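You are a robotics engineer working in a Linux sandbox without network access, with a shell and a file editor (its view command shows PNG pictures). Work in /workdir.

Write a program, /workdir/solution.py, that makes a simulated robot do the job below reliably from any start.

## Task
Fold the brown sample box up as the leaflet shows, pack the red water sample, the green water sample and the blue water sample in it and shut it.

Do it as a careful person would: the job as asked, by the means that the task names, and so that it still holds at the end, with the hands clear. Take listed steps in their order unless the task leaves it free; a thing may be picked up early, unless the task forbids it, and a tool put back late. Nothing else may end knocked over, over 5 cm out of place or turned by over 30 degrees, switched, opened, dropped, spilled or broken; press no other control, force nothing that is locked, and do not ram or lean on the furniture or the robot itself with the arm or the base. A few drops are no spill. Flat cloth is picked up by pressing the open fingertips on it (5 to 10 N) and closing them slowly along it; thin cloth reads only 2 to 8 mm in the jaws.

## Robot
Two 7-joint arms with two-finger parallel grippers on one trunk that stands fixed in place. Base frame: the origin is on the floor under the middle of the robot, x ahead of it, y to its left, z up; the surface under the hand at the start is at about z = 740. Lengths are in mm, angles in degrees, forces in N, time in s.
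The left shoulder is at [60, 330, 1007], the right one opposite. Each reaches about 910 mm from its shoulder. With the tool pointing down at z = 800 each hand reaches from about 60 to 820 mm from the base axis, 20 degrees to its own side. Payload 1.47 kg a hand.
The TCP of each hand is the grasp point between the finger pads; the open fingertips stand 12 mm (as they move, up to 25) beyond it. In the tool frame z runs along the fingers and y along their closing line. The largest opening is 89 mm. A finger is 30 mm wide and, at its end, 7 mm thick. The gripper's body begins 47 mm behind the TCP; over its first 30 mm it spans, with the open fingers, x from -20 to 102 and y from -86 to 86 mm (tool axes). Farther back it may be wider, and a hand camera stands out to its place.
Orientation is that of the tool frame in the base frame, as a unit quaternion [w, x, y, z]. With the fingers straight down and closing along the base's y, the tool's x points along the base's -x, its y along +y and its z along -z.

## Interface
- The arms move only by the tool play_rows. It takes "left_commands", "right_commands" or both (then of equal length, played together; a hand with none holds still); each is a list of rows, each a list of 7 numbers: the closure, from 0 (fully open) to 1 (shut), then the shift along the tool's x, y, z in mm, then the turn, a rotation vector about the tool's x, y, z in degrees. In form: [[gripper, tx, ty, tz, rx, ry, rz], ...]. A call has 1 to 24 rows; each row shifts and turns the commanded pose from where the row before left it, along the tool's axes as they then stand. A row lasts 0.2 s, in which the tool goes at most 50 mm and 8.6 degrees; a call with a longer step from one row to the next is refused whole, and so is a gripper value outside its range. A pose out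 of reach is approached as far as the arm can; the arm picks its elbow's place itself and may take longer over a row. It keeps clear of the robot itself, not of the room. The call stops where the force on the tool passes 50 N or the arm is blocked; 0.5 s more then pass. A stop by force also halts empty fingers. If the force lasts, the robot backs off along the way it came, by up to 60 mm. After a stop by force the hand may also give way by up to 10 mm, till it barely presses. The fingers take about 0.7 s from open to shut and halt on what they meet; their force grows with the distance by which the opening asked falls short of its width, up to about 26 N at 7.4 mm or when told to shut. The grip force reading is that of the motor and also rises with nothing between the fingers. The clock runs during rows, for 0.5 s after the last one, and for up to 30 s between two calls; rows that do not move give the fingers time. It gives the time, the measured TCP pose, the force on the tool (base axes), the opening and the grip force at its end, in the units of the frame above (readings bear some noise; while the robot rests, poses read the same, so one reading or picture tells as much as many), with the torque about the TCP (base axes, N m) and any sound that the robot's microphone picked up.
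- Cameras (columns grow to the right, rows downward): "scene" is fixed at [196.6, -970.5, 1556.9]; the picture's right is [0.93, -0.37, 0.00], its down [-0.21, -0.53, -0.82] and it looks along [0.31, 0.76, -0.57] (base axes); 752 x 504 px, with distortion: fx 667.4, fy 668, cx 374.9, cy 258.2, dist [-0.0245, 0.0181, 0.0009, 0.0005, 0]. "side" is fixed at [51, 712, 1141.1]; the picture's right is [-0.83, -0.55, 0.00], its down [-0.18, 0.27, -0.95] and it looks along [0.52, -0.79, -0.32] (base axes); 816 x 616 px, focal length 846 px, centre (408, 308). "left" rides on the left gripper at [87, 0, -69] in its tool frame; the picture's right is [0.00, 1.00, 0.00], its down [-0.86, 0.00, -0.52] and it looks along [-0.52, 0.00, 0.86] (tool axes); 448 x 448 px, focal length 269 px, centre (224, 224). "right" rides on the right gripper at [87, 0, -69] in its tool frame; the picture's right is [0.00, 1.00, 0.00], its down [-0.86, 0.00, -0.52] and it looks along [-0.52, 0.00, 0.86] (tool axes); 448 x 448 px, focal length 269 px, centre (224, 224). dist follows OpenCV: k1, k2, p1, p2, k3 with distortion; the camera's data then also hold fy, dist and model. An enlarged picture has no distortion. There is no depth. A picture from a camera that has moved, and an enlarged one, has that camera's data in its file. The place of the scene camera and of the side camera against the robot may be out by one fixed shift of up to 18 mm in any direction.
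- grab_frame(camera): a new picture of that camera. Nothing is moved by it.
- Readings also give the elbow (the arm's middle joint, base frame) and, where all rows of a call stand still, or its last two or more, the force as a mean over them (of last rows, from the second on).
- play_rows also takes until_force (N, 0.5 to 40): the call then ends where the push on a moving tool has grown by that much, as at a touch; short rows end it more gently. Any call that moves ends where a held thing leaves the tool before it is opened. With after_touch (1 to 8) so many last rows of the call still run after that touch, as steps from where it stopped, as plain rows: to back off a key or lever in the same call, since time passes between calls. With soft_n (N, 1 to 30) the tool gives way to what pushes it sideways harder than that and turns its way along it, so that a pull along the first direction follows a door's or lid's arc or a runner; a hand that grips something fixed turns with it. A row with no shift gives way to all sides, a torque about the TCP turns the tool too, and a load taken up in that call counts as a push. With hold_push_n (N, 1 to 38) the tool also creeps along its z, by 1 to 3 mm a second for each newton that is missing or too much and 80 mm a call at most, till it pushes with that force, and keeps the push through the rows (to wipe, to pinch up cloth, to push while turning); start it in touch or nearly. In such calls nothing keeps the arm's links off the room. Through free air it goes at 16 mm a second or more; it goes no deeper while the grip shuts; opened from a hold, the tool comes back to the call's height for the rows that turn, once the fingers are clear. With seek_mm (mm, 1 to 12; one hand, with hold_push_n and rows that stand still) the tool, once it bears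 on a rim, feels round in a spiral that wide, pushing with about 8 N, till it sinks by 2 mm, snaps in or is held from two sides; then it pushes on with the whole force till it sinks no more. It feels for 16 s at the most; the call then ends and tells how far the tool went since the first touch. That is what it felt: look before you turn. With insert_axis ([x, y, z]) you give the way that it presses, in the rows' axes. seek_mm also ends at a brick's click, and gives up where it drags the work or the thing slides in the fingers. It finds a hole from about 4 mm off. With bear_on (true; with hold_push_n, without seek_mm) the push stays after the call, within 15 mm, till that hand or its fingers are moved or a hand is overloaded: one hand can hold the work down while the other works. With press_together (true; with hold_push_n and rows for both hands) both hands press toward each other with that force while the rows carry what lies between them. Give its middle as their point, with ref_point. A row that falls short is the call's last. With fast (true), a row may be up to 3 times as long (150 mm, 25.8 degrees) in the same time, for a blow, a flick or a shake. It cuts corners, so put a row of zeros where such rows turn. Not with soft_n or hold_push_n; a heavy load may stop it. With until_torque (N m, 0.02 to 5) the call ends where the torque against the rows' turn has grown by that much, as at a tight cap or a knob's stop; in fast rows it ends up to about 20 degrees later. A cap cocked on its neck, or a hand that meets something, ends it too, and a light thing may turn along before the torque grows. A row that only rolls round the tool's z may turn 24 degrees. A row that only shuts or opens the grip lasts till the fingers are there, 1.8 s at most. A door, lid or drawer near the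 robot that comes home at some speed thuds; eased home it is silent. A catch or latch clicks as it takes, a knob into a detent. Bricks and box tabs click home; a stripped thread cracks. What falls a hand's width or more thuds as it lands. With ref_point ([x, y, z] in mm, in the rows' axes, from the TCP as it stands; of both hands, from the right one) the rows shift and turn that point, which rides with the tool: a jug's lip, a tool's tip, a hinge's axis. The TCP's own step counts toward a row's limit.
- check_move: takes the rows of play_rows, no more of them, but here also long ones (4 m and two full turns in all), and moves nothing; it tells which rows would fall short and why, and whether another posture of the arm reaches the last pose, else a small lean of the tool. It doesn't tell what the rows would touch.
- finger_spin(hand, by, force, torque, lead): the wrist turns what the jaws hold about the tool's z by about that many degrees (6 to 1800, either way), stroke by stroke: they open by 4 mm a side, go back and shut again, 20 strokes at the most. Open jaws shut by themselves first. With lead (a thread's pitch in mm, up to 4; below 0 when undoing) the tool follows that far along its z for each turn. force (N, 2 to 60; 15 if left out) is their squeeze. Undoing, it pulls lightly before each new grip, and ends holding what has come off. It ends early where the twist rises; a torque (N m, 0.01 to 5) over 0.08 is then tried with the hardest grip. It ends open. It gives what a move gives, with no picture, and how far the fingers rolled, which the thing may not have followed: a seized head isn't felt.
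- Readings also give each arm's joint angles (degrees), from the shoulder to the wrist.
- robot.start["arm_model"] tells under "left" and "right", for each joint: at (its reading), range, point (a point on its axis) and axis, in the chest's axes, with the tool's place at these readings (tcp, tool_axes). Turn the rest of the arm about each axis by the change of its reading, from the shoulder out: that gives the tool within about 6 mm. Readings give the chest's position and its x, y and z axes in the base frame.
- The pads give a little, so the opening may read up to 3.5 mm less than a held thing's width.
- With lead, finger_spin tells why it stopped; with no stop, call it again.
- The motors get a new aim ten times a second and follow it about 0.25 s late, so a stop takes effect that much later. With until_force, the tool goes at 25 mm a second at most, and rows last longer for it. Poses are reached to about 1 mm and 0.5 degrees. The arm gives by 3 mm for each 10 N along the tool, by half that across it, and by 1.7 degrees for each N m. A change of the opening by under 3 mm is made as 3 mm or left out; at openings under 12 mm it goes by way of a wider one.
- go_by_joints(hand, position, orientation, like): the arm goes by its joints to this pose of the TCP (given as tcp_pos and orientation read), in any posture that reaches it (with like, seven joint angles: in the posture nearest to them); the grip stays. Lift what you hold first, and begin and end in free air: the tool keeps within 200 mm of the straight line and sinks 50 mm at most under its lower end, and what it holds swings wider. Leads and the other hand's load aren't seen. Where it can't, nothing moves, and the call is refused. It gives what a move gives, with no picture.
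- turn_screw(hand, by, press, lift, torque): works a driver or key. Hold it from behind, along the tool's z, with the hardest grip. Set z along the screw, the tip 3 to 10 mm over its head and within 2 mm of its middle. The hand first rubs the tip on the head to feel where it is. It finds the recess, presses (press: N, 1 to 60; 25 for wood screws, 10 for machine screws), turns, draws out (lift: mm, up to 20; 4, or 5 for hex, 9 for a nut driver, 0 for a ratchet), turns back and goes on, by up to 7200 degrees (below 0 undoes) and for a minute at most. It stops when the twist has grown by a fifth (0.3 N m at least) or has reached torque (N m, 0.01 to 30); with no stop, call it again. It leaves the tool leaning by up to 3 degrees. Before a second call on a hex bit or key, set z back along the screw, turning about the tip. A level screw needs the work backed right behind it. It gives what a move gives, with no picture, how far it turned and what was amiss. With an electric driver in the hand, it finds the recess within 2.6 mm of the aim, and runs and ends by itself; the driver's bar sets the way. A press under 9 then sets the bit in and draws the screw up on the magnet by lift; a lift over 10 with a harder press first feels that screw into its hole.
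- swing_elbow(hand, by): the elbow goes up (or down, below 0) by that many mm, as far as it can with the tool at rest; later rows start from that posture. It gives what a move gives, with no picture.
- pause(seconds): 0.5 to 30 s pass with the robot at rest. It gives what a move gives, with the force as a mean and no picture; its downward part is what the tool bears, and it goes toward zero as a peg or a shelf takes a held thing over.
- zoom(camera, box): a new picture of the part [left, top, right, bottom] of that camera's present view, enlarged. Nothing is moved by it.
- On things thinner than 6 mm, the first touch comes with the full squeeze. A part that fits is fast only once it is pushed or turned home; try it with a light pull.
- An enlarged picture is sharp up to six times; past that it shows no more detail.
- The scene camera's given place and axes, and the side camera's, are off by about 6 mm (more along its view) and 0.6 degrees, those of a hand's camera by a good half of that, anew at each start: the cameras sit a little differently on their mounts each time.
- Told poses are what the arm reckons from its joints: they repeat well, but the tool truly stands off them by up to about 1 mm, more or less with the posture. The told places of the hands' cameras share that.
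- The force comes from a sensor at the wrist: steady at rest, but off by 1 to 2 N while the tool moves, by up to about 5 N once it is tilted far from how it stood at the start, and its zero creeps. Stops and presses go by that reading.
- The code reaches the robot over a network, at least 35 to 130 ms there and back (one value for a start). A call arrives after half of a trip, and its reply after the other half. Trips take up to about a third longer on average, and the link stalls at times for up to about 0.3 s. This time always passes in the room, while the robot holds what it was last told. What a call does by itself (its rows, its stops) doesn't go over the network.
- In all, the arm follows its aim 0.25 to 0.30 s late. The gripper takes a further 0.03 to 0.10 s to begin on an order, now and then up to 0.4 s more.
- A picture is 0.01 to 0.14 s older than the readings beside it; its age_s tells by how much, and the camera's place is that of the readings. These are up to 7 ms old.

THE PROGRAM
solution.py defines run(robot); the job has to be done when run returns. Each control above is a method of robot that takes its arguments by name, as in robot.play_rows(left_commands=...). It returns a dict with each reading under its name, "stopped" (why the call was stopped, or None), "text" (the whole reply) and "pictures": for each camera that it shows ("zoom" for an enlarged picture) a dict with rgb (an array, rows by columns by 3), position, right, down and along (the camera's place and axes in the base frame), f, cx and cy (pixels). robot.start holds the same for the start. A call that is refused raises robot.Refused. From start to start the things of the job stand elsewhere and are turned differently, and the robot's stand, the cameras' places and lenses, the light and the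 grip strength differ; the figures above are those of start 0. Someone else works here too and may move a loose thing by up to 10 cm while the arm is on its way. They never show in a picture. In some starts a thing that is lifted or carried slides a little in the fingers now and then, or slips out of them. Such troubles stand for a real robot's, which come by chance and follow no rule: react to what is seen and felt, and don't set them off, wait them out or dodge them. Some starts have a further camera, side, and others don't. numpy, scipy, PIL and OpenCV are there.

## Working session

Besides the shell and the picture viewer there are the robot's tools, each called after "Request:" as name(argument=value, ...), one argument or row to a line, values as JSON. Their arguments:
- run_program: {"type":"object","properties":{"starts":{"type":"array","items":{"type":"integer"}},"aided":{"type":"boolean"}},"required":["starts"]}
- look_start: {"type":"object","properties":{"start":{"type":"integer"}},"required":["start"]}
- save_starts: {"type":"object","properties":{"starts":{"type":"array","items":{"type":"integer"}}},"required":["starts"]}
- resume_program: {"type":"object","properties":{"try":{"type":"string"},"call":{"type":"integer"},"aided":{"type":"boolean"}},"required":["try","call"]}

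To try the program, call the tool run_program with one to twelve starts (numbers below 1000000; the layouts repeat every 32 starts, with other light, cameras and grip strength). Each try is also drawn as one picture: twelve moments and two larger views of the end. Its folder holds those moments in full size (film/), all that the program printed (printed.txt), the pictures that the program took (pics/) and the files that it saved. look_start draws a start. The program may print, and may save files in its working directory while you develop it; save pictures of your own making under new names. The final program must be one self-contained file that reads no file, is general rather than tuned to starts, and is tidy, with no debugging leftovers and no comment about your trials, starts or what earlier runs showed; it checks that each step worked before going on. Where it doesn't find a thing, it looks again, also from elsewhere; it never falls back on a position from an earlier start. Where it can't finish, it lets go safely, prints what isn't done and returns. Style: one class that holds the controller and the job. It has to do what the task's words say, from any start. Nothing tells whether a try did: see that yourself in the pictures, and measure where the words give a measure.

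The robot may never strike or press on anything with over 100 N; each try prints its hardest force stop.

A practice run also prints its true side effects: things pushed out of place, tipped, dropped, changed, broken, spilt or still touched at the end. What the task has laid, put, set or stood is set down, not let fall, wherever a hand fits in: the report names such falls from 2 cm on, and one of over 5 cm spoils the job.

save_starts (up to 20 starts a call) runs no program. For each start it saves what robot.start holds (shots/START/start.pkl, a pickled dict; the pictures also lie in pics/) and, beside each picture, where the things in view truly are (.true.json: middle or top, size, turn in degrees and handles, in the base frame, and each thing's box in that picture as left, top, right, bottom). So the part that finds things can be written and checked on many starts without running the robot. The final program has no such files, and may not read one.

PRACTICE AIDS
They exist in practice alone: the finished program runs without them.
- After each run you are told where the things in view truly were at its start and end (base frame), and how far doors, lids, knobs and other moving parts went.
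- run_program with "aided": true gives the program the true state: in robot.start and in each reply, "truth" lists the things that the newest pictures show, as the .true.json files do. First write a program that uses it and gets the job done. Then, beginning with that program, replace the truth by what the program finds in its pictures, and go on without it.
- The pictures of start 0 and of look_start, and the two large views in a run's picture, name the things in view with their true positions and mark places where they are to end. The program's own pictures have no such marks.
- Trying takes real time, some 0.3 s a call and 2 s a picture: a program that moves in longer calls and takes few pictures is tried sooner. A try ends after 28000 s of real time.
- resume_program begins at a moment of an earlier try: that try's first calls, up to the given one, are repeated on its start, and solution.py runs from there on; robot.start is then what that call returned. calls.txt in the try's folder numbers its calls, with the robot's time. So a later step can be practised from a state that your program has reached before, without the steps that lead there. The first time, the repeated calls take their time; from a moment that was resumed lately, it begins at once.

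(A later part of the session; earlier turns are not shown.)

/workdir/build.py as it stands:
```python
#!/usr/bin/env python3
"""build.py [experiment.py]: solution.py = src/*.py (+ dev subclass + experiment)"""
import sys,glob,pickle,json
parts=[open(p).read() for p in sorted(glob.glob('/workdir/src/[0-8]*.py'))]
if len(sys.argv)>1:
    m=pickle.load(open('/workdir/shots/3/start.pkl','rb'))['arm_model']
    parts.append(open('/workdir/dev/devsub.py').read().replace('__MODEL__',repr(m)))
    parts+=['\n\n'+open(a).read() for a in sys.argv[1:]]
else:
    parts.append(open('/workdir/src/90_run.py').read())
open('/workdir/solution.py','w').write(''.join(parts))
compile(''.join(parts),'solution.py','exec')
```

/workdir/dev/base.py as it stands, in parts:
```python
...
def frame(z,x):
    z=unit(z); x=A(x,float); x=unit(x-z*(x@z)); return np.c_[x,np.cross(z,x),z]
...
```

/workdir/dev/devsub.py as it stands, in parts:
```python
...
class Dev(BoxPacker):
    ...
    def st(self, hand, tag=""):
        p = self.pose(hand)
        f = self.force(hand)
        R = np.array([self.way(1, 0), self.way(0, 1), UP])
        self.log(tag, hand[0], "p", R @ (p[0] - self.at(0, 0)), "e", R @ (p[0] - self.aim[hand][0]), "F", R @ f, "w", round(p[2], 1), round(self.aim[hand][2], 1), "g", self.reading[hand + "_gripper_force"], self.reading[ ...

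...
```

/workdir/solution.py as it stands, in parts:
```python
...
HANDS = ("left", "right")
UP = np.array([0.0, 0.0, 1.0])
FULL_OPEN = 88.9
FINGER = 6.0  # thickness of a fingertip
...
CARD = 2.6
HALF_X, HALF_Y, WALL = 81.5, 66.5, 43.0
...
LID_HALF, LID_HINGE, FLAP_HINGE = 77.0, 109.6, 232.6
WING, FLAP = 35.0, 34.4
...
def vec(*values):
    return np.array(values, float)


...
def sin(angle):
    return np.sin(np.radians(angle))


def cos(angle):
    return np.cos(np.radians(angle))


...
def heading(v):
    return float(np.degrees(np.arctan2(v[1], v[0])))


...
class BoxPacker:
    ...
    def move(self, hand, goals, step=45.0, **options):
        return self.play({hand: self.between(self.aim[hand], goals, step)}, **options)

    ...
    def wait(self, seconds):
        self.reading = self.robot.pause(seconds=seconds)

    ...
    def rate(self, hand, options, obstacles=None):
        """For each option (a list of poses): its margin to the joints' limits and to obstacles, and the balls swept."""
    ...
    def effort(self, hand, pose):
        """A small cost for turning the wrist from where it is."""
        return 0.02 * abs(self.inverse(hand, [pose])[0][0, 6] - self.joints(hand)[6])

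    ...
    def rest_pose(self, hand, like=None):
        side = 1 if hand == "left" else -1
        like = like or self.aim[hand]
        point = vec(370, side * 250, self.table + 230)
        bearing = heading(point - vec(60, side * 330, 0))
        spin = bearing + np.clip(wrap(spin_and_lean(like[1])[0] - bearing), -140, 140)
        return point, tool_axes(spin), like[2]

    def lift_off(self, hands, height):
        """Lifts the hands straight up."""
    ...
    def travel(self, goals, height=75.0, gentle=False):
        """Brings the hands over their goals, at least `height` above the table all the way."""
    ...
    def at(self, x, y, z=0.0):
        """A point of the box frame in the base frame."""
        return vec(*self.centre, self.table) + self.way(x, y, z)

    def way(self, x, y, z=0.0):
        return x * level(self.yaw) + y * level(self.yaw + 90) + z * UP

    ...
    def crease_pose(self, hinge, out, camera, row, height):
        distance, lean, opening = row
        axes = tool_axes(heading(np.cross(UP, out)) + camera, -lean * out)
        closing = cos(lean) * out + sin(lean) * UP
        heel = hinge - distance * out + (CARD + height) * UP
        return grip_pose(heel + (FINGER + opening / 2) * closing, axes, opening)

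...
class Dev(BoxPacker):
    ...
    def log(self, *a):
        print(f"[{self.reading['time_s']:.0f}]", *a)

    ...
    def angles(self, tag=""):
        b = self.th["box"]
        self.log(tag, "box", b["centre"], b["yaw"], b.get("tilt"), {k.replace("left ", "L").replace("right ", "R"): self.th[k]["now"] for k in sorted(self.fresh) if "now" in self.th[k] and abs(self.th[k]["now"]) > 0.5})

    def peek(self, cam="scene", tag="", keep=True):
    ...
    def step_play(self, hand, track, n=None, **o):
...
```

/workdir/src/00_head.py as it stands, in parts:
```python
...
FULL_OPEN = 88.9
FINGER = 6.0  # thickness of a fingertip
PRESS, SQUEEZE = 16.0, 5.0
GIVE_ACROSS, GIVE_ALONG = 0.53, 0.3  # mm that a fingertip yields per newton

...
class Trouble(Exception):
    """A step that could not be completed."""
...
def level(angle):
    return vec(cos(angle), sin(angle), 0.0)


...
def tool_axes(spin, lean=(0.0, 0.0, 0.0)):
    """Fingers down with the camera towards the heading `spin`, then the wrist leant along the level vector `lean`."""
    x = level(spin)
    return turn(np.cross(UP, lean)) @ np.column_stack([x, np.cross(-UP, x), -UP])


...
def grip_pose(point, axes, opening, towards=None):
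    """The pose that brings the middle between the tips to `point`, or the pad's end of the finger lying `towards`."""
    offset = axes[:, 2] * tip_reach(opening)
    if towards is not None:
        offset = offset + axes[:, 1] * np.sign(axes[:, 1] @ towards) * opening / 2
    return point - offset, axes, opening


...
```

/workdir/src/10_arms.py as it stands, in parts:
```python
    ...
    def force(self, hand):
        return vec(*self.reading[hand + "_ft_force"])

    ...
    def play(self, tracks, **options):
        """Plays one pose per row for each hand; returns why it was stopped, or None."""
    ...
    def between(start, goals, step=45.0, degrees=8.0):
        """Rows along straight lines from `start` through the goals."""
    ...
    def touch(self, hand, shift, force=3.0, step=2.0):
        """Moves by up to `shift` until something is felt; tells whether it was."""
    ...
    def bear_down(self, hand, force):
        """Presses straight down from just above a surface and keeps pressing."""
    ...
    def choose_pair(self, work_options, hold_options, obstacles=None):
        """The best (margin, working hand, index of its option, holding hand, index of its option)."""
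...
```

Request:
run_program(
  starts=[3],
  aided=true,
)

```text
start 3: the program crashed; ended at 29 s after 28 calls; force stops 1, the hardest at 50 N; side effects: sample box is still touched; picture: runs/018_start3/film.png
truly, at the start (base frame, mm): brown sample box middle [411.0, -29.0, 741.0], turned -90.0 degrees; red water sample middle [525.0, -215.0, 754.0], turned 37.0 degrees; brown sample box inside top [412.0, -29.0, 743.0], turned -90.0 degrees; green water sample middle [722.0, -172.0, 754.0], turned 161.0 degrees; blue water sample middle [650.0, 210.0, 754.0], turned 4.0 degrees; brown sample box right side middle [411.0, -132.0, 741.0], turned to 0.0 degrees (shut 90.0, open 0.0); brown sample box right back ear middle [498.0, -132.0, 741.0], turned to 0.0 degrees (shut 90.0, open 0.0); brown sample box right front ear middle [320.0, -132.0, 741.0], turned to -0.0 degrees (shut 90.0, open 0.0); brown sample box left side middle [411.0, 74.0, 741.0], turned to 0.0 degrees (shut 90.0, open 0.0); brown sample box left front ear middle [320.0, 74.0, 741.0], turned to -0.0 degrees (shut 90.0, open 0.0); brown sample box right lid wing middle [585.0, -122.0, 741.0], turned to 0.0 degrees (shut 90.0, open 0.0); brown sample box left back ear middle [498.0, 74.0, 741.0], turned to 0.0 degrees (shut 90.0, open 0.0); brown sample box front wall middle [322.0, -29.0, 741.0], turned to -0.0 degrees (shut 90.0, open 0.0); brown sample box back wall middle [499.0, -29.0, 741.0], turned to -0.0 degrees (shut 90.0, open 0.0); brown sample box wall top middle [298.0, -29.0, 741.0], turned to -0.0 degrees (shut 90.0, open 0.0); brown sample box inner wall middle [273.0, -29.0, 741.0], turned to -0.0 degrees (shut 90.0, open 0.0)
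truly, at the end (base frame, mm): brown sample box middle [410.0, -14.0, 741.0], turned -91.0 degrees; red water sample middle [525.0, -215.0, 754.0], turned 37.0 degrees; brown sample box inside top [412.0, -14.0, 743.0], turned -91.0 degrees; green water sample middle [722.0, -172.0, 754.0], turned 161.0 degrees; blue water sample middle [650.0, 210.0, 754.0], turned 4.0 degrees; brown sample box left side middle [411.0, 89.0, 743.0], turned to 2.9 degrees (shut 90.0, open 0.0); brown sample box left back ear middle [499.0, 88.0, 743.0], turned to 0.4 degrees (shut 90.0, open 0.0); brown sample box left front ear middle [321.0, 90.0, 743.0], turned to 0.1 degrees (shut 90.0, open 0.0); brown sample box back wall middle [499.0, -15.0, 741.0], turned to 0.0 degrees (shut 90.0, open 0.0); brown sample box front wall middle [322.0, -13.0, 742.0], turned to 0.0 degrees (shut 90.0, open 0.0); brown sample box wall top middle [297.0, -13.0, 742.0], turned to -0.0 degrees (shut 90.0, open 0.0); brown sample box inner wall middle [273.0, -13.0, 742.0], turned to -0.0 degrees (shut 90.0, open 0.0); brown sample box right side middle [409.0, -117.0, 745.0], turned to 10.2 degrees (shut 90.0, open 0.0); brown sample box left lid wing middle [585.0, 77.0, 742.0], turned to 0.0 degrees (shut 90.0, open 0.0); brown sample box lid middle [582.0, -16.0, 742.0], turned to -0.0 degrees (shut 90.0, open 0.0); brown sample box right back ear middle [497.0, -118.0, 745.0], turned to 0.0 degrees (shut 90.0, open 0.0)
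truly, parts that move: brown sample box right side turns from 90 (shut) to 0 (open) degrees: 0 at the start, 0 to 25.6 on the way, 10.2 at the end; brown sample box right back ear turns from 90 (shut) to 0 (open) degrees: 0 at the start, 0 to 0 on the way, 0 at the end; brown sample box right front ear turns from 90 (shut) to 0 (open) degrees: -0 at the start, -0 to -0 on the way, 0 at the end; brown sample box left side turns from 90 (shut) to 0 (open) degrees: 0 at the start, 0 to 9.2 on the way, 2.9 at the end; brown sample box left front ear turns from 90 (shut) to 0 (open) degrees: -0 at the start, -0 to 0.1 on the way, 0.1 at the end; brown sample box right lid wing turns from 90 (shut) to 0 (open) degrees: 0 at the start, 0 to 0 on the way, 0 at the end; brown sample box left back ear turns from 90 (shut) to 0 (open) degrees: 0 at the start, 0 to 0.4 on the way, 0.4 at the end; brown sample box front wall turns from 90 (shut) to 0 (open) degrees: -0 at the start, -0 to -0 on the way, 0 at the end
-90.0 0 {'Rside': 8.9}
[9] row8 r p [80.7  2.2 27.9] e [-0.8  2.2  6.9] F [ 4.1 -2.  16.8] w 73.5 70.6 g 13.1  
[9]  box [412.0, -30.0, 741.0] -90.0 0 {'Rside': 25.6}
[11] row12 r p [76.   0.9 28.6] e [0. 0. 0.] F [0.8 0.2 1.7] w 65.1 63.5 g 0.1 stopped in row 4 (right hand): the held thing left the tool; the commanded pose is now the measured one 
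[11]  box [411.0, -30.0, 741.0] -90.0 0 {'Rside': 10.2}
[13] row7 r p [60.9 -0.3 29.5] e [-0.7 -0.3  0.4] F [0.9 0.2 1.7] w 37.1 36.7 g 0.0  
[13]  box [410.0, -29.0, 741.0] -90.0 0 {'Rside': 10.2}
[15] row14 r p [52.   0.  26.2] e [-0.9  0.   0.5] F [0.8 0.8 1.8] w 17.8 18.0 g 0.0  
[15]  box [410.0, -29.0, 741.0] -90.0 0 {'Rside': 10.2}
[19] free box [410.0, -29.0, 741.0] -90.0 0 {'Rside': 10.2}
[19] crease right 180 [ 29.  27. -14.  30.] 12 12 6 15
[26] row6 r p [-87.6   1.4  15.7] e [-2.1  1.4 10.7] F [ 2.5 -4.8 20.2] w 82.2 78.9 g 10.2  
[26]  box [412.0, -26.0, 741.0] -90.0 0 {'Rside': 10.2}
[27] row4 r p [-86.7   1.9  20.5] e [-1.5  1.9  9.4] F [ 0.7 -3.6 17.3] w 78.8 74.7 g 15.3  
[27]  box [412.0, -26.0, 741.0] -90.0 0 {'Lside': 9.2, 'Rside': 10.2}
[29] row8 r p [-81.7   0.6  20.8] e [0. 0. 0.] F [-0.3 -0.5  2.1] w 67.9 67.9 g 0.7 stopped in row 4 (right hand): the held thing left the tool; the commanded pose is now the measured one 
[29]  box [410.0, -14.0, 741.0] -91.0 0 {'Lside': 2.9, 'Rside': 10.2}
Traceback (most recent call last):
  File "solution.py", line 578, in run
    d.crease(d.at(-HALF_X, 0), d.way(-1, 0), WALL, 133.0, depth=12, depth2=12, pre=6, squeeze=15)
    ~~~~~~~~^^^^^^^^^^^^^^^^^^^^^^^^^^^^^^^^^^^^^^^^^^^^^^^^^^^^^^^^^^^^^^^^^^^^^^^^^^^^^^^^^^^^^
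  File "solution.py", line 564, in crease
    self.step_play(hand, track[13:], 7)
    ~~~~~~~~~~~~~~^^^^^^^^^^^^^^^^^^^^^
  File "solution.py", line 534, in step_play
    stop = self.play({hand: track[k:k + n]}, **o)
  File "solution.py", line 148, in play
    self.reading = self.robot.play_rows(**commands, **options)
                   ~~~~~~~~~~~~~~~~~~~~^^^^^^^^^^^^^^^^^^^^^^^
Refused: row 1 steps farther than a row can; nothing moved
```

```bash
cd /workdir; cat > exp/e1.py <<'E'
class D(Dev):
    @staticmethod
    def stroke_rows(reach, rest, tilt, angle=None, depth=9.0, squeeze=4.5, gap=4.0, depth3=4.0):
        """(plant, lean, opening, squeeze, depth)"""
        plant = FULL_OPEN + FINGER - reach - gap - 2.0
        def edge(theta):
            return vec(plant + reach * cos(theta) + CARD / 2 * sin(theta), reach * sin(theta) - CARD / 2 * (1 + cos(theta)))
        def opening(theta, lean):
            closing, normal = vec(cos(lean), sin(lean)), vec(sin(theta), -cos(theta))
            if theta < 90 + lean:
                return edge(theta) @ closing - FINGER
            return (CARD / 2 + vec(plant, -CARD / 2) @ normal) / (closing @ normal) - FINGER
        lean = -1.8
        wide = vec(plant + 2.0, lean, FULL_OPEN, 0.0, depth)
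        grip = vec(plant, lean, opening(rest, lean), squeeze, depth)
        count = int(np.ceil((FULL_OPEN - grip[2] + squeeze) / 4))
        rows = [wide] + [wide + k / count * (grip - wide) for k in range(count + 1)] + [grip]
        offset = edge(rest) @ vec(-sin(lean), cos(lean))
        theta = rest
        while lean < tilt:
            theta += 4.0
            e = edge(theta)
            lean = heading(e) - np.degrees(np.arcsin(offset / np.linalg.norm(e)))
            rows.append(vec(plant, lean, opening(theta, lean), squeeze, depth))
        if angle:
            top, first = lean, theta
            rho = 0.6 * reach
            last = heading(vec(plant + rho * cos(angle), rho * sin(angle) - CARD * (1 + cos(angle)) / 2))
            for theta in np.linspace(first, angle, 60)[1:]:
                lean = np.interp(theta, [first, 110, angle], [top, top, min(top, last)])
                row = vec(plant, lean, opening(theta, lean), np.interp(theta, [first, first + 20], [squeeze, 1.5]), np.interp(theta, [first, first + 20], [depth, depth3]))
                if rows[-1][2] - rows[-1][3] - row[2] + row[3] > 3.0 or rows[-1][1] - lean > 2.0 or theta == angle:
                    rows.append(row)
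        return rows

    def stroke_pose(self, hinge, out, camera, row, lift=0.0):
        point, axes, opening = self.crease_pose(hinge, out, camera, row[:3], lift - row[4])
        return point, axes, opening - row[3]

    def crease(self, hinge, out, reach, angle, dwell=0.0, **kw):
        strokes = [self.stroke_rows(reach, 0.0, 6.0, **kw), self.stroke_rows(reach, 5.0, 22.0, **kw), self.stroke_rows(reach, 23.0, 20.0, angle, **kw)]
        options = [(hand, camera) for hand in HANDS for camera in (0, 180)]
        scores = []
        for hand, camera in options:
            poses = [self.stroke_pose(hinge, out, camera, row) for row in (strokes[0][0], strokes[1][-1], strokes[2][-1])]
            scores.append(min(self.rate(hand, [poses])[0][0], 30.0) - self.effort(hand, poses[0]))
        hand, camera = options[int(np.argmax(scores))]
        self.log("crease", hand, camera, np.round(scores), kw)
        above = self.stroke_pose(hinge, out, camera, strokes[0][0], 17.0)
        other = HANDS[hand == "left"]
        self.travel({hand: above, other: self.rest_pose(other)})
        for k, rows in enumerate(strokes):
            self.move(hand, [above])
            track = [self.stroke_pose(hinge, out, camera, row) for row in rows]
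            self.step_play(hand, track, 8 if k == 2 else 99)
            if k < 2:
                p = self.aim[hand]
                self.move(hand, [(p[0] + 12 * UP + 3 * out, p[1], p[2] + 6)])
                self.peek(hand, "free")
        if dwell:
            self.wait(dwell)
        self.move(hand, [track[-1]] + track[:len(track) // 2:-2])
        self.lift_off([hand], 50.0)
        self.peek(hand, "free", keep=False)
        return hand


def run(robot):
    d = D(robot)
    d.angles()
    d.peeking = True
    d.crease(d.at(HALF_X, 0), d.way(1, 0), WALL, 133.0)
    d.crease(d.at(LID_HALF, 186), d.way(1, 0), WING, 165.0)
    d.peek("scene")

if __name__ == '__main__':
    for r in D.stroke_rows(43, 0.0, 6.0) + D.stroke_rows(43, 5.0, 22.0) + D.stroke_rows(43, 23.0, 20.0, 133)+ D.stroke_rows(35, 23.0, 20.0, 165): print(r)
E
./build.py exp/e1.py; python3 solution.py | paste - - - 
```

```text
[47.9 -1.8 88.9  0.   9. ]	[47.9 -1.8 88.9  0.   9. ]	[47.2 -1.8 86.9  1.5  9. ]
[46.6 -1.8 84.9  3.   9. ]	[45.9 -1.8 82.9  4.5  9. ]	[45.9 -1.8 82.9  4.5  9. ]
[45.9  0.1 82.9  4.5  9. ]	[45.9  2.1 82.7  4.5  9. ]	[45.9  4.  82.5  4.5  9. ]
[45.9  5.9 82.1  4.5  9. ]	[45.9  7.9 81.6  4.5  9. ]	[47.9 -1.8 88.9  0.   9. ]
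[47.9 -1.8 88.9  0.   9. ]	[47.2 -1.8 86.9  1.5  9. ]	[46.6 -1.8 84.8  3.   9. ]
[45.9 -1.8 82.8  4.5  9. ]	[45.9 -1.8 82.8  4.5  9. ]	[45.9  0.1 82.6  4.5  9. ]
[45.9  2.1 82.3  4.5  9. ]	[45.9  4.  81.9  4.5  9. ]	[45.9  5.9 81.4  4.5  9. ]
[45.9  7.8 80.8  4.5  9. ]	[45.9  9.7 80.   4.5  9. ]	[45.9 11.6 79.2  4.5  9. ]
[45.9 13.5 78.3  4.5  9. ]	[45.9 15.4 77.2  4.5  9. ]	[45.9 17.3 76.1  4.5  9. ]
[45.9 19.2 74.9  4.5  9. ]	[45.9 21.1 73.5  4.5  9. ]	[45.9 22.9 72.1  4.5  9. ]
[47.9 -1.8 88.9  0.   9. ]	[47.9 -1.8 88.9  0.   9. ]	[47.4 -1.8 86.5  1.1  9. ]
[46.9 -1.8 84.2  2.2  9. ]	[46.4 -1.8 81.8  3.4  9. ]	[45.9 -1.8 79.5  4.5  9. ]
[45.9 -1.8 79.5  4.5  9. ]	[45.9  0.  78.8  4.5  9. ]	[45.9  1.9 78.   4.5  9. ]
[45.9  3.7 77.1  4.5  9. ]	[45.9  5.5 76.1  4.5  9. ]	[45.9  7.2 75.   4.5  9. ]
[45.9  9.  73.8  4.5  9. ]	[45.9 10.7 72.5  4.5  9. ]	[45.9 12.4 71.1  4.5  9. ]
[45.9 14.1 69.6  4.5  9. ]	[45.9 15.7 68.   4.5  9. ]	[45.9 17.4 66.3  4.5  9. ]
[45.9 18.9 64.5  4.5  9. ]	[45.9 20.5 62.6  4.5  9. ]	[45.9 20.5 58.3  3.5  7.3]
[45.9 20.5 54.3  2.6  5.8]	[45.9 20.5 50.2  1.7  4.3]	[45.9 20.5 46.7  1.5  4. ]
[45.9 20.5 43.   1.5  4. ]	[45.9 20.5 39.4  1.5  4. ]	[45.9 20.5 36.1  1.5  4. ]
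[45.9 20.5 33.1  1.5  4. ]	[45.9 20.5 30.8  1.5  4. ]	[55.9 -1.8 88.9  0.   9. ]
[55.9 -1.8 88.9  0.   9. ]	[55.4 -1.8 86.7  1.1  9. ]	[54.9 -1.8 84.6  2.2  9. ]
[54.4 -1.8 82.4  3.4  9. ]	[53.9 -1.8 80.2  4.5  9. ]	[53.9 -1.8 80.2  4.5  9. ]
[53.9 -0.3 79.6  4.5  9. ]	[53.9  1.2 78.9  4.5  9. ]	[53.9  2.6 78.   4.5  9. ]
[53.9  4.  77.1  4.5  9. ]	[53.9  5.4 76.1  4.5  9. ]	[53.9  6.8 74.9  4.5  9. ]
[53.9  8.2 73.7  4.5  9. ]	[53.9  9.5 72.4  4.5  9. ]	[53.9 10.8 71.   4.5  9. ]
[53.9 12.  69.5  4.5  9. ]	[53.9 13.2 67.9  4.5  9. ]	[53.9 14.4 66.2  4.5  9. ]
[53.9 15.5 64.5  4.5  9. ]	[53.9 16.5 62.6  4.5  9. ]	[53.9 17.5 60.7  4.5  9. ]
[53.9 18.4 58.7  4.5  9. ]	[53.9 19.2 56.6  4.5  9. ]	[53.9 19.9 54.5  4.5  9. ]
[53.9 20.5 52.3  4.5  9. ]	[53.9 20.5 48.3  3.5  7.3]	[53.9 19.3 43.6  2.   4.8]
[53.9 17.3 40.7  1.5  4. ]	[53.9 15.2 38.1  1.5  4. ]	[53.9 13.1 35.5  1.5  4. ]
[53.9 11.  32.4  1.5  4. ]	[53.9  9.3 28.9  1.5  4. ]	[53.9  9.1 28.3  1.5  4. ]
```

Request:
run_program(
  starts=[3],
  aided=true,
)

```text
start 3: the program ran to its end; ended at 50 s after 40 calls; force stops 2, the hardest at 50 N; side effects: none; picture: runs/019_start3/film.png
truly, at the start (base frame, mm): brown sample box middle [411.0, -29.0, 741.0], turned -90.0 degrees; red water sample middle [525.0, -215.0, 754.0], turned 37.0 degrees; brown sample box inside top [412.0, -29.0, 743.0], turned -90.0 degrees; green water sample middle [722.0, -172.0, 754.0], turned 161.0 degrees; blue water sample middle [650.0, 210.0, 754.0], turned 4.0 degrees; brown sample box right side middle [411.0, -132.0, 741.0], turned to 0.0 degrees (shut 90.0, open 0.0); brown sample box right back ear middle [498.0, -132.0, 741.0], turned to 0.0 degrees (shut 90.0, open 0.0); brown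 sample box right front ear middle [320.0, -132.0, 741.0], turned to -0.0 degrees (shut 90.0, open 0.0); brown sample box left side middle [411.0, 74.0, 741.0], turned to 0.0 degrees (shut 90.0, open 0.0); brown sample box left front ear middle [320.0, 74.0, 741.0], turned to -0.0 degrees (shut 90.0, open 0.0); brown sample box right lid wing middle [585.0, -122.0, 741.0], turned to 0.0 degrees (shut 90.0, open 0.0); brown sample box left back ear middle [498.0, 74.0, 741.0], turned to 0.0 degrees (shut 90.0, open 0.0); brown sample box front wall middle [322.0, -29.0, 741.0], turned to -0.0 degrees (shut 90.0, open 0.0); brown sample box back wall middle [499.0, -29.0, 741.0], turned to -0.0 degrees (shut 90.0, open 0.0); brown sample box wall top middle [298.0, -29.0, 741.0], turned to -0.0 degrees (shut 90.0, open 0.0); brown sample box inner wall middle [273.0, -29.0, 741.0], turned to -0.0 degrees (shut 90.0, open 0.0)
truly, at the end (base frame, mm): brown sample box middle [418.0, 10.0, 742.0], turned -90.0 degrees; red water sample middle [525.0, -215.0, 754.0], turned 37.0 degrees; brown sample box inside top [420.0, 10.0, 743.0], turned -90.0 degrees; green water sample middle [722.0, -172.0, 754.0], turned 161.0 degrees; blue water sample middle [650.0, 210.0, 754.0], turned 4.0 degrees; brown sample box right lid wing middle [593.0, -82.0, 744.0], turned to 9.8 degrees (shut 90.0, open 0.0); brown sample box lid middle [590.0, 11.0, 741.0], turned to 0.0 degrees (shut 90.0, open 0.0); brown sample box right back ear middle [507.0, -92.0, 746.0], turned to 0.2 degrees (shut 90.0, open 0.0); brown sample box lid flap middle [668.0, 12.0, 742.0], turned to 0.5 degrees (shut 90.0, open 0.0); brown sample box back wall middle [507.0, 10.0, 742.0], turned to -0.0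 degrees (shut 90.0, open 0.0); brown sample box left lid wing middle [592.0, 104.0, 742.0], turned to 0.4 degrees (shut 90.0, open 0.0); brown sample box right side middle [419.0, -93.0, 746.0], turned to 12.1 degrees (shut 90.0, open 0.0); brown sample box left back ear middle [505.0, 113.0, 742.0], turned to 0.4 degrees (shut 90.0, open 0.0); brown sample box left side middle [417.0, 113.0, 742.0], turned to 0.4 degrees (shut 90.0, open 0.0); brown sample box left front ear middle [327.0, 112.0, 742.0], turned to 0.3 degrees (shut 90.0, open 0.0); brown sample box right front ear middle [329.0, -94.0, 746.0], turned to 0.0 degrees (shut 90.0, open 0.0)
truly, parts that move: brown sample box right side turns from 90 (shut) to 0 (open) degrees: 0 at the start, 0 to 12.2 on the way, 12.1 at the end; brown sample box right back ear turns from 90 (shut) to 0 (open) degrees: 0 at the start, 0 to 0.2 on the way, 0.2 at the end; brown sample box right front ear turns from 90 (shut) to 0 (open) degrees: -0 at the start, -0 to -0 on the way, 0 at the end; brown sample box left side turns from 90 (shut) to 0 (open) degrees: 0 at the start, 0 to 0.4 on the way, 0.4 at the end; brown sample box left front ear turns from 90 (shut) to 0 (open) degrees: -0 at the start, -0 to 0.4 on the way, 0.3 at the end; brown sample box right lid wing turns from 90 (shut) to 0 (open) degrees: 0 at the start, 0 to 27 on the way, 9.8 at the end; brown sample box left back ear turns from 90 (shut) to 0 (open) degrees: 0 at the start, 0 to 0.4 on the way, 0.4 at the end; brown sample box front wall turns from 90 (shut) to 0 (open) degrees: -0 at the start, -0 to 0.2 on the way, 0.2 at the end
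[0]  box [411.0, -29.0, 741.0] -90.0 0 {}
[0] crease right 0 [26.  0. 27. 22.] {}
[5] row99 r p [84.3 -0.4 13.6] e [0. 0. 0.] F [0.  0.6 1.9] w 88.9 77.1 g 0.5 stopped in row 2 (right hand): the force on the tool passed its limit at 50 N (the readings are from after the stop); the commanded pose is now the measured one 
[5]  box [411.0, -29.0, 741.0] -90.0 0 {}
[6] free box [411.0, -30.0, 742.0] -90.0 0 {}
[17] row99 r p [65.6  0.3 27.1] e [0. 0. 0.] F [-0.9  1.3  2.8] w 67.2 67.6 g 0.7 stopped in row 19 (right hand): the held thing left the tool; the commanded pose is now the measured one 
[17]  box [411.0, -24.0, 741.0] -90.0 0 {'Rside': 10.3}
[18] free box [411.0, -23.0, 742.0] -90.0 0 {'Rside': 10.3}
[21] row8 r p [84.7  0.1 13.4] e [0. 0. 0.] F [-0.7 -0.9  2. ] w 88.9 74.3 g 0.0 stopped in row 3 (right hand): the force on the tool passed its limit at 50 N (the readings are from after the stop); the commanded pose is now the measured one 
[21]  box [412.0, -24.0, 741.0] -90.0 0 {'Rside': 10.3}
[25] free box [415.0, 1.0, 742.0] -91.0 0 {'Rside': 12.2}
[25] crease right 0 [27.  1. 30. 15.] {}
[32] row99 r p [ 69.  188.8  21.4] e [0.9 2.8 8.1] F [ 3.5 -2.  11.9] w 80.1 77.2 g 10.7  
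[32]  box [417.0, 0.0, 742.0] -91.0 0 {'Rlid wing': 15.3, 'Rside': 12.2}
[33] free box [415.0, 0.0, 742.0] -91.0 0 {'Rside': 12.2}
[37] row99 r p [ 72.7 189.5  17.6] e [0. 0. 0.] F [ 1.5 -0.8  3.7] w 78.0 63.8 g 2.3 stopped in row 7 (right hand): the held thing left the tool; the commanded pose is now the measured one 
[37]  box [418.0, 0.0, 741.0] -91.0 0 {'Rlid wing': 1.3, 'Rside': 12.2}
[39] free box [418.0, 2.0, 742.0] -90.0 0 {'Rlid wing': 2.5, 'Rside': 12.2}
[42] row8 r p [ 69.7 189.1  17. ] e [0.7 3.1 8.1] F [ 4.7 -3.5 15.3] w 79.1 75.1 g 13.6  
[42]  box [421.0, 0.0, 742.0] -90.0 0 {'Rlid wing': 2.5, 'Rside': 12.2}
[44] row16 r p [ 62.  190.4  27.2] e [1.5 4.4 8. ] F [ 5.1 -0.2 14.6] w 69.6 66.5 g 11.3  
[44]  box [422.0, 6.0, 742.0] -90.0 0 {'Rlid wing': 27.0, 'Rside': 12.1}
[46] row24 r p [ 47.  186.7  25.1] e [0. 0. 0.] F [-0.5  0.1  2.6] w 53.2 52.1 g 0.9 stopped in row 8 (right hand): the held thing left the tool; the commanded pose is now the measured one 
[46]  box [418.0, 15.0, 742.0] -90.0 0 {'Rlid wing': 9.8, 'Rside': 12.1}
[50] free box [418.0, 10.0, 742.0] -90.0 0 {'Rlid wing': 9.8, 'Rside': 12.1}
[50]  box [418.0, 10.0, 742.0] -90.0 0 {'Rlid wing': 9.8, 'Rside': 12.1}
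```

```bash
cd /workdir; cat $(ls -d runs/* | tail -1)/printed.txt | head -20
```

```text
[0]  box [411.0, -29.0, 741.0] -90.0 0 {}
[0] crease right 0 [26.  0. 27. 22.] {}
[5] row99 r p [84.3 -0.4 13.6] e [0. 0. 0.] F [0.  0.6 1.9] w 88.9 77.1 g 0.5 stopped in row 2 (right hand): the force on the tool passed its limit at 50 N (the readings are from after the stop); the commanded pose is now the measured one 
[5]  box [411.0, -29.0, 741.0] -90.0 0 {}
[6] free box [411.0, -30.0, 742.0] -90.0 0 {}
[17] row99 r p [65.6  0.3 27.1] e [0. 0. 0.] F [-0.9  1.3  2.8] w 67.2 67.6 g 0.7 stopped in row 19 (right hand): the held thing left the tool; the commanded pose is now the measured one 
[17]  box [411.0, -24.0, 741.0] -90.0 0 {'Rside': 10.3}
[18] free box [411.0, -23.0, 742.0] -90.0 0 {'Rside': 10.3}
[21] row8 r p [84.7  0.1 13.4] e [0. 0. 0.] F [-0.7 -0.9  2. ] w 88.9 74.3 g 0.0 stopped in row 3 (right hand): the force on the tool passed its limit at 50 N (the readings are from after the stop); the commanded pose is now the measured one 
[21]  box [412.0, -24.0, 741.0] -90.0 0 {'Rside': 10.3}
[25] free box [415.0, 1.0, 742.0] -91.0 0 {'Rside': 12.2}
[25] crease right 0 [27.  1. 30. 15.] {}
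[32] row99 r p [ 69.  188.8  21.4] e [0.9 2.8 8.1] F [ 3.5 -2.  11.9] w 80.1 77.2 g 10.7  
[32]  box [417.0, 0.0, 742.0] -91.0 0 {'Rlid wing': 15.3, 'Rside': 12.2}
[33] free box [415.0, 0.0, 742.0] -91.0 0 {'Rside': 12.2}
[37] row99 r p [ 72.7 189.5  17.6] e [0. 0. 0.] F [ 1.5 -0.8  3.7] w 78.0 63.8 g 2.3 stopped in row 7 (right hand): the held thing left the tool; the commanded pose is now the measured one 
[37]  box [418.0, 0.0, 741.0] -91.0 0 {'Rlid wing': 1.3, 'Rside': 12.2}
[39] free box [418.0, 2.0, 742.0] -90.0 0 {'Rlid wing': 2.5, 'Rside': 12.2}
[42] row8 r p [ 69.7 189.1  17. ] e [0.7 3.1 8.1] F [ 4.7 -3.5 15.3] w 79.1 75.1 g 13.6  
[42]  box [421.0, 0.0, 742.0] -90.0 0 {'Rlid wing': 2.5, 'Rside': 12.2}
```

```bash
cd /workdir
cat > src/30_fold.py <<'E'

    # ---- Folding. ----

    def at(self, x, y, z=0.0):
        """A point of the box frame in the base frame."""
        return vec(*self.centre, self.table) + self.way(x, y, z)

    def way(self, x, y, z=0.0):
        return x * level(self.yaw) + y * level(self.yaw + 90) + z * UP

    def hold_options(self, points, away):
        """Poses of the shut hand just over the given points of the blank, leaning `away` more or less."""
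        options = []
        for point, lean, camera in itertools.product(points, (0, 15, 30), (0, 90, 180, 270)):
            axes = tool_axes(heading(away) + camera, lean * away)
            corner = (15.0 if camera % 180 == 0 else 7.0) * (cos(lean) * away - sin(lean) * UP) * (lean > 0)
            options.append([grip_pose(point + (CARD + 4.0) * UP - corner, axes, 0.0)])
        return options

    def begin_pair(self, work_options, hold_options):
        """Brings one hand to bear on the blank and the other over its work; returns the latter and its option."""
        choice = self.choose_pair(work_options, hold_options)
        if choice is None:
            raise Trouble("the hands cannot both reach this part of the box")
        margin, worker, i, holder, j = choice
        self.log("pair", round(margin), worker, i, holder, j)
        self.travel({worker: work_options[i][0], holder: hold_options[j][0]})
        self.play({worker: self.between(self.aim[worker], [work_options[i][0]]),
                   holder: self.between(self.aim[holder], [hold_options[j][0]])})
        self.bear_down(holder, HOLD)
        return worker, i

    def raise_panel(self, hinge, out, reach, angle, hold_points, dwell=0.0):
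        """Takes a flat panel by its edge and bends it over to `angle`, while the other hand holds the blank."""
        def pose(u, z, axes):
            return grip_pose(hinge + (u + FINGER_HALF) * out + z * UP, axes, 0.0)

        options = []
        for camera in (0, 180):
            axes = tool_axes(heading(out) + camera, -0.5 * out)
            options.append([pose(reach + 7, 6, axes), pose(0.6 * reach * cos(angle), 10, axes)])
        hand, index = self.begin_pair(options, self.hold_options(hold_points, -out))
        axes = options[index][0][1]
        if not self.touch(hand, -12 * UP, 2.0):
            raise Trouble("the table is not where it was seen")
        floor = self.pose(hand)[0][2] - pose(0, 0, axes)[0][2]
        self.log("floor", floor)
        self.st(hand)
        free = self.force(hand)

        def bite(height, u):
            for k in range(4):
                self.move(hand, [pose(u - 4 - 3 * k, floor + height, axes)], 3.0)
                self.st(hand, "bite")
                if (self.force(hand) - free) @ out > 4.0:
                    return (self.pose(hand)[0] - pose(0, 0, axes)[0]) @ out
            raise Trouble("the edge of the card is not felt")

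        def arc(edge, start, end, height):
            radius = reach - BITE
            return [pose(edge - reach * cos(start) + radius * cos(theta), floor + height + reach * (sin(theta) - sin(start)) - 0.55 * BITE * sin(theta), axes)
                    for theta in np.arange(start, end + 1, 5.0)]

        edge = bite(-0.3, reach)
        self.log("edge", edge)
        self.step_play(hand, arc(edge, 0, 25, -0.3))
        self.move(hand, [pose(edge + 5, floor + 14, axes), pose(edge + 5, floor + 3, axes), pose(edge + 4, floor + 1, axes)], 6.0)
        self.peek(hand, "rest")
        rest = 8.0
        track = arc(edge - reach * (1 - cos(rest)), rest, 53, 1.0)
        track = self.between(self.aim[hand], track[:1], 3.0) + track[1:]
        shift = edge - reach
        rho = 0.6 * reach
        top = (track[-1][0] - pose(0, 0, axes)[0])[2] - floor
        over = [pose(shift + rho * cos(t) - 2.0 * sin(t), floor + min(top, CARD / 2 + rho * sin(t) + 0.3 * cos(t)), axes) for t in np.linspace(80, angle, 6)]
        self.step_play(hand, track)
        self.step_play(hand, self.between(self.aim[hand], over, 5.0))
        if dwell:
            self.wait(dwell)
        self.move(hand, over[::-1] + [pose(shift + 0.6 * reach + 4, floor + top, axes)], 12.0)
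        self.lift_off(HANDS, 50.0)
E
python3 - <<'E'
p='/workdir/src/00_head.py'
s=open(p).read()
s=s.replace("FINGER = 6.0  # thickness of a fingertip\nPRESS, SQUEEZE = 16.0, 5.0\n","FINGER_HALF = 15.0\nHOLD, BITE = 28.0, 5.5\n")
open(p,'w').write(s)
E
cat > exp/e1.py <<'E'
def run(robot):
    d = Dev(robot)
    d.angles()
    d.peeking = True
    for s in (1, -1):
        d.raise_panel(d.at(s * HALF_X, 0), d.way(s, 0), WALL, 133.0, [d.at(-s * 60, 0)], dwell=0 if s > 0 else 20)
        d.peek("right" if s > 0 else "left", "free", keep=False)
    d.peek("scene")
E
./build.py exp/e1.py
```

```text
(no output)
```

Request:
run_program(
  starts=[3],
  aided=true,
)

```text
start 3: the program ran to its end; ended at 66 s after 35 calls; force stops 0; side effects: none; picture: runs/020_start3/film.png
truly, at the start (base frame, mm): brown sample box middle [411.0, -29.0, 741.0], turned -90.0 degrees; red water sample middle [525.0, -215.0, 754.0], turned 37.0 degrees; brown sample box inside top [412.0, -29.0, 743.0], turned -90.0 degrees; green water sample middle [722.0, -172.0, 754.0], turned 161.0 degrees; blue water sample middle [650.0, 210.0, 754.0], turned 4.0 degrees; brown sample box right side middle [411.0, -132.0, 741.0], turned to 0.0 degrees (shut 90.0, open 0.0); brown sample box right back ear middle [498.0, -132.0, 741.0], turned to 0.0 degrees (shut 90.0, open 0.0); brown sample box right front ear middle [320.0, -132.0, 741.0], turned to -0.0 degrees (shut 90.0, open 0.0); brown sample box left side middle [411.0, 74.0, 741.0], turned to 0.0 degrees (shut 90.0, open 0.0); brown sample box left front ear middle [320.0, 74.0, 741.0], turned to -0.0 degrees (shut 90.0, open 0.0); brown sample box right lid wing middle [585.0, -122.0, 741.0],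 turned to 0.0 degrees (shut 90.0, open 0.0); brown sample box left back ear middle [498.0, 74.0, 741.0], turned to 0.0 degrees (shut 90.0, open 0.0); brown sample box front wall middle [322.0, -29.0, 741.0], turned to -0.0 degrees (shut 90.0, open 0.0); brown sample box back wall middle [499.0, -29.0, 741.0], turned to -0.0 degrees (shut 90.0, open 0.0); brown sample box wall top middle [298.0, -29.0, 741.0], turned to -0.0 degrees (shut 90.0, open 0.0); brown sample box inner wall middle [273.0, -29.0, 741.0], turned to -0.0 degrees (shut 90.0, open 0.0)
truly, at the end (base frame, mm): brown sample box middle [415.0, -27.0, 741.0], turned -90.0 degrees; red water sample middle [525.0, -215.0, 754.0], turned 37.0 degrees; brown sample box inside top [417.0, -27.0, 743.0], turned -90.0 degrees; green water sample middle [722.0, -172.0, 754.0], turned 161.0 degrees; blue water sample middle [650.0, 210.0, 754.0], turned 4.0 degrees; brown sample box right side middle [415.0, -122.0, 759.0], turned to 52.2 degrees (shut 90.0, open 0.0); brown sample box left side middle [416.0, 58.0, 763.0], turned to 79.9 degrees (shut 90.0, open 0.0); brown sample box right back ear middle [503.0, -122.0, 758.0], turned to -0.1 degrees (shut 90.0, open 0.0); brown sample box right front ear middle [325.0, -121.0, 758.0], turned to -0.0 degrees (shut 90.0, open 0.0); brown sample box left front ear middle [326.0, 59.0, 763.0], turned to -0.3 degrees (shut 90.0, open 0.0); brown sample box left back ear middle [504.0, 58.0, 763.0], turned to -0.3 degrees (shut 90.0, open 0.0); brown sample box front wall middle [327.0, -27.0, 742.0], turned to 0.0 degrees (shut 90.0, open 0.0); brown sample box back wall middle [504.0, -28.0, 742.0], turned to 0.0 degrees (shut 90.0, open 0.0); brown sample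 box wall top middle [302.0, -27.0, 742.0], turned to -0.0 degrees (shut 90.0, open 0.0); brown sample box inner wall middle [278.0, -26.0, 742.0], turned to -0.0 degrees (shut 90.0, open 0.0); brown sample box right lid wing middle [589.0, -121.0, 742.0], turned to 0.0 degrees (shut 90.0, open 0.0)
truly, parts that move: brown sample box right side turns from 90 (shut) to 0 (open) degrees: 0 at the start, 0 to 132.9 on the way, 52.2 at the end; brown sample box right back ear turns from 90 (shut) to 0 (open) degrees: 0 at the start, -0.1 to 0.1 on the way, -0.1 at the end; brown sample box right front ear turns from 90 (shut) to 0 (open) degrees: -0 at the start, -0 to -0 on the way, -0 at the end; brown sample box left side turns from 90 (shut) to 0 (open) degrees: 0 at the start, 0 to 134.3 on the way, 79.9 at the end; brown sample box left front ear turns from 90 (shut) to 0 (open) degrees: -0 at the start, -0.3 to -0 on the way, -0.3 at the end; brown sample box right lid wing turns from 90 (shut) to 0 (open) degrees: 0 at the start, 0 to 0 on the way, 0 at the end; brown sample box left back ear turns from 90 (shut) to 0 (open) degrees: 0 at the start, -0.3 to 0.2 on the way, -0.3 at the end; brown sample box front wall turns from 90 (shut) to 0 (open) degrees: -0 at the start, -0 to -0 on the way, 0 at the end
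[0]  box [411.0, -29.0, 741.0] -90.0 0 {}
[0] pair 25 right 1 left 8
[8] floor 0.24228382967123707
[8]  r p [146.   -1.1  24.5] e [0.  0.  0.1] F [0.  0.2 0.1] w 0.0 0.0 g 22.8 stopped in row 5 (right hand): the force on the tool changed by as much as was asked; the commanded pose now lies on the row's line, as far along as the tool got 
[10] bite r p [139.1   0.5  24.4] e [3.8 0.5 0.2] F [ 6.8 -2.1  5.5] w 0.0 0.0 g 22.4  
[10] edge 42.8116938819242
[12] row99 r p [136.4   0.2  38.6] e [ 6.3  0.2 -2.5] F [11.1  1.4 -1.2] w 0.0 0.0 g 22.1  
[12]  box [412.0, -29.0, 741.0] -90.0 0 {'Rside': 18.9}
[14] rest box [412.0, -29.0, 741.0] -90.0 0 {'Rside': 3.3}
[17] row99 r p [127.8   0.9  52.2] e [9.1 0.9 0.8] F [17.5 -2.4  9.9] w 0.0 0.0 g 21.8  
[17]  box [412.0, -29.0, 741.0] -90.0 0 {'Rside': 42.4}
[20] row99 r p [78.   0.2 44.6] e [1.  0.2 0.1] F [ 2.8 -1.2  2.7] w 0.0 0.0 g 22.1  
[20]  box [414.0, -27.0, 741.0] -90.0 0 {'Rside': 132.9}
[23] free box [413.0, -27.0, 741.0] -90.0 0 {'Rside': 67.0}
[23] pair 28 left 0 right 9
[31] floor 0.24228382967123707
[31]  l p [-145.8   -1.    24.5] e [0. 0. 0.] F [-0.1 -0.3  0.2] w 0.0 0.0 g 22.8 stopped in row 5 (left hand): the force on the tool changed by as much as was asked; the commanded pose now lies on the row's line, as far along as the tool got 
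[32] bite l p [-139.5   -0.1   24.5] e [-4.2 -0.1  0.3] F [-7.4 -3.   5.8] w 0.0 0.0 g 21.6  
[32] edge 43.211693881924205
[34] row99 l p [-137.     0.    37.9] e [-6.5  0.  -3.2] F [-9.5 -0.5 -1.5] w 0.0 0.0 g 22.1  
[34]  box [414.0, -26.0, 741.0] -90.0 0 {'Lside': 18.2, 'Rside': 52.2}
[36] rest box [414.0, -26.0, 741.0] -90.0 0 {'Lside': 2.4, 'Rside': 52.2}
[39] row99 l p [-127.5    1.1   53.1] e [-8.4  1.1  1.7] F [-15.8  -2.8   8.9] w 0.0 0.0 g 21.7  
[39]  box [415.0, -27.0, 741.0] -90.0 0 {'Lside': 43.9, 'Rside': 52.2}
[42] row99 l p [-78.7   0.5  44.9] e [-1.3  0.5  0.4] F [-3.5 -1.8  3.4] w 0.0 0.0 g 21.7  
[42]  box [416.0, -28.0, 741.0] -90.0 0 {'Lside': 134.1, 'Rside': 52.2}
[66] free box [415.0, -27.0, 741.0] -90.0 0 {'Lside': 79.9, 'Rside': 52.2}
[66]  box [415.0, -27.0, 741.0] -90.0 0 {'Lside': 79.9, 'Rside': 52.2}
```

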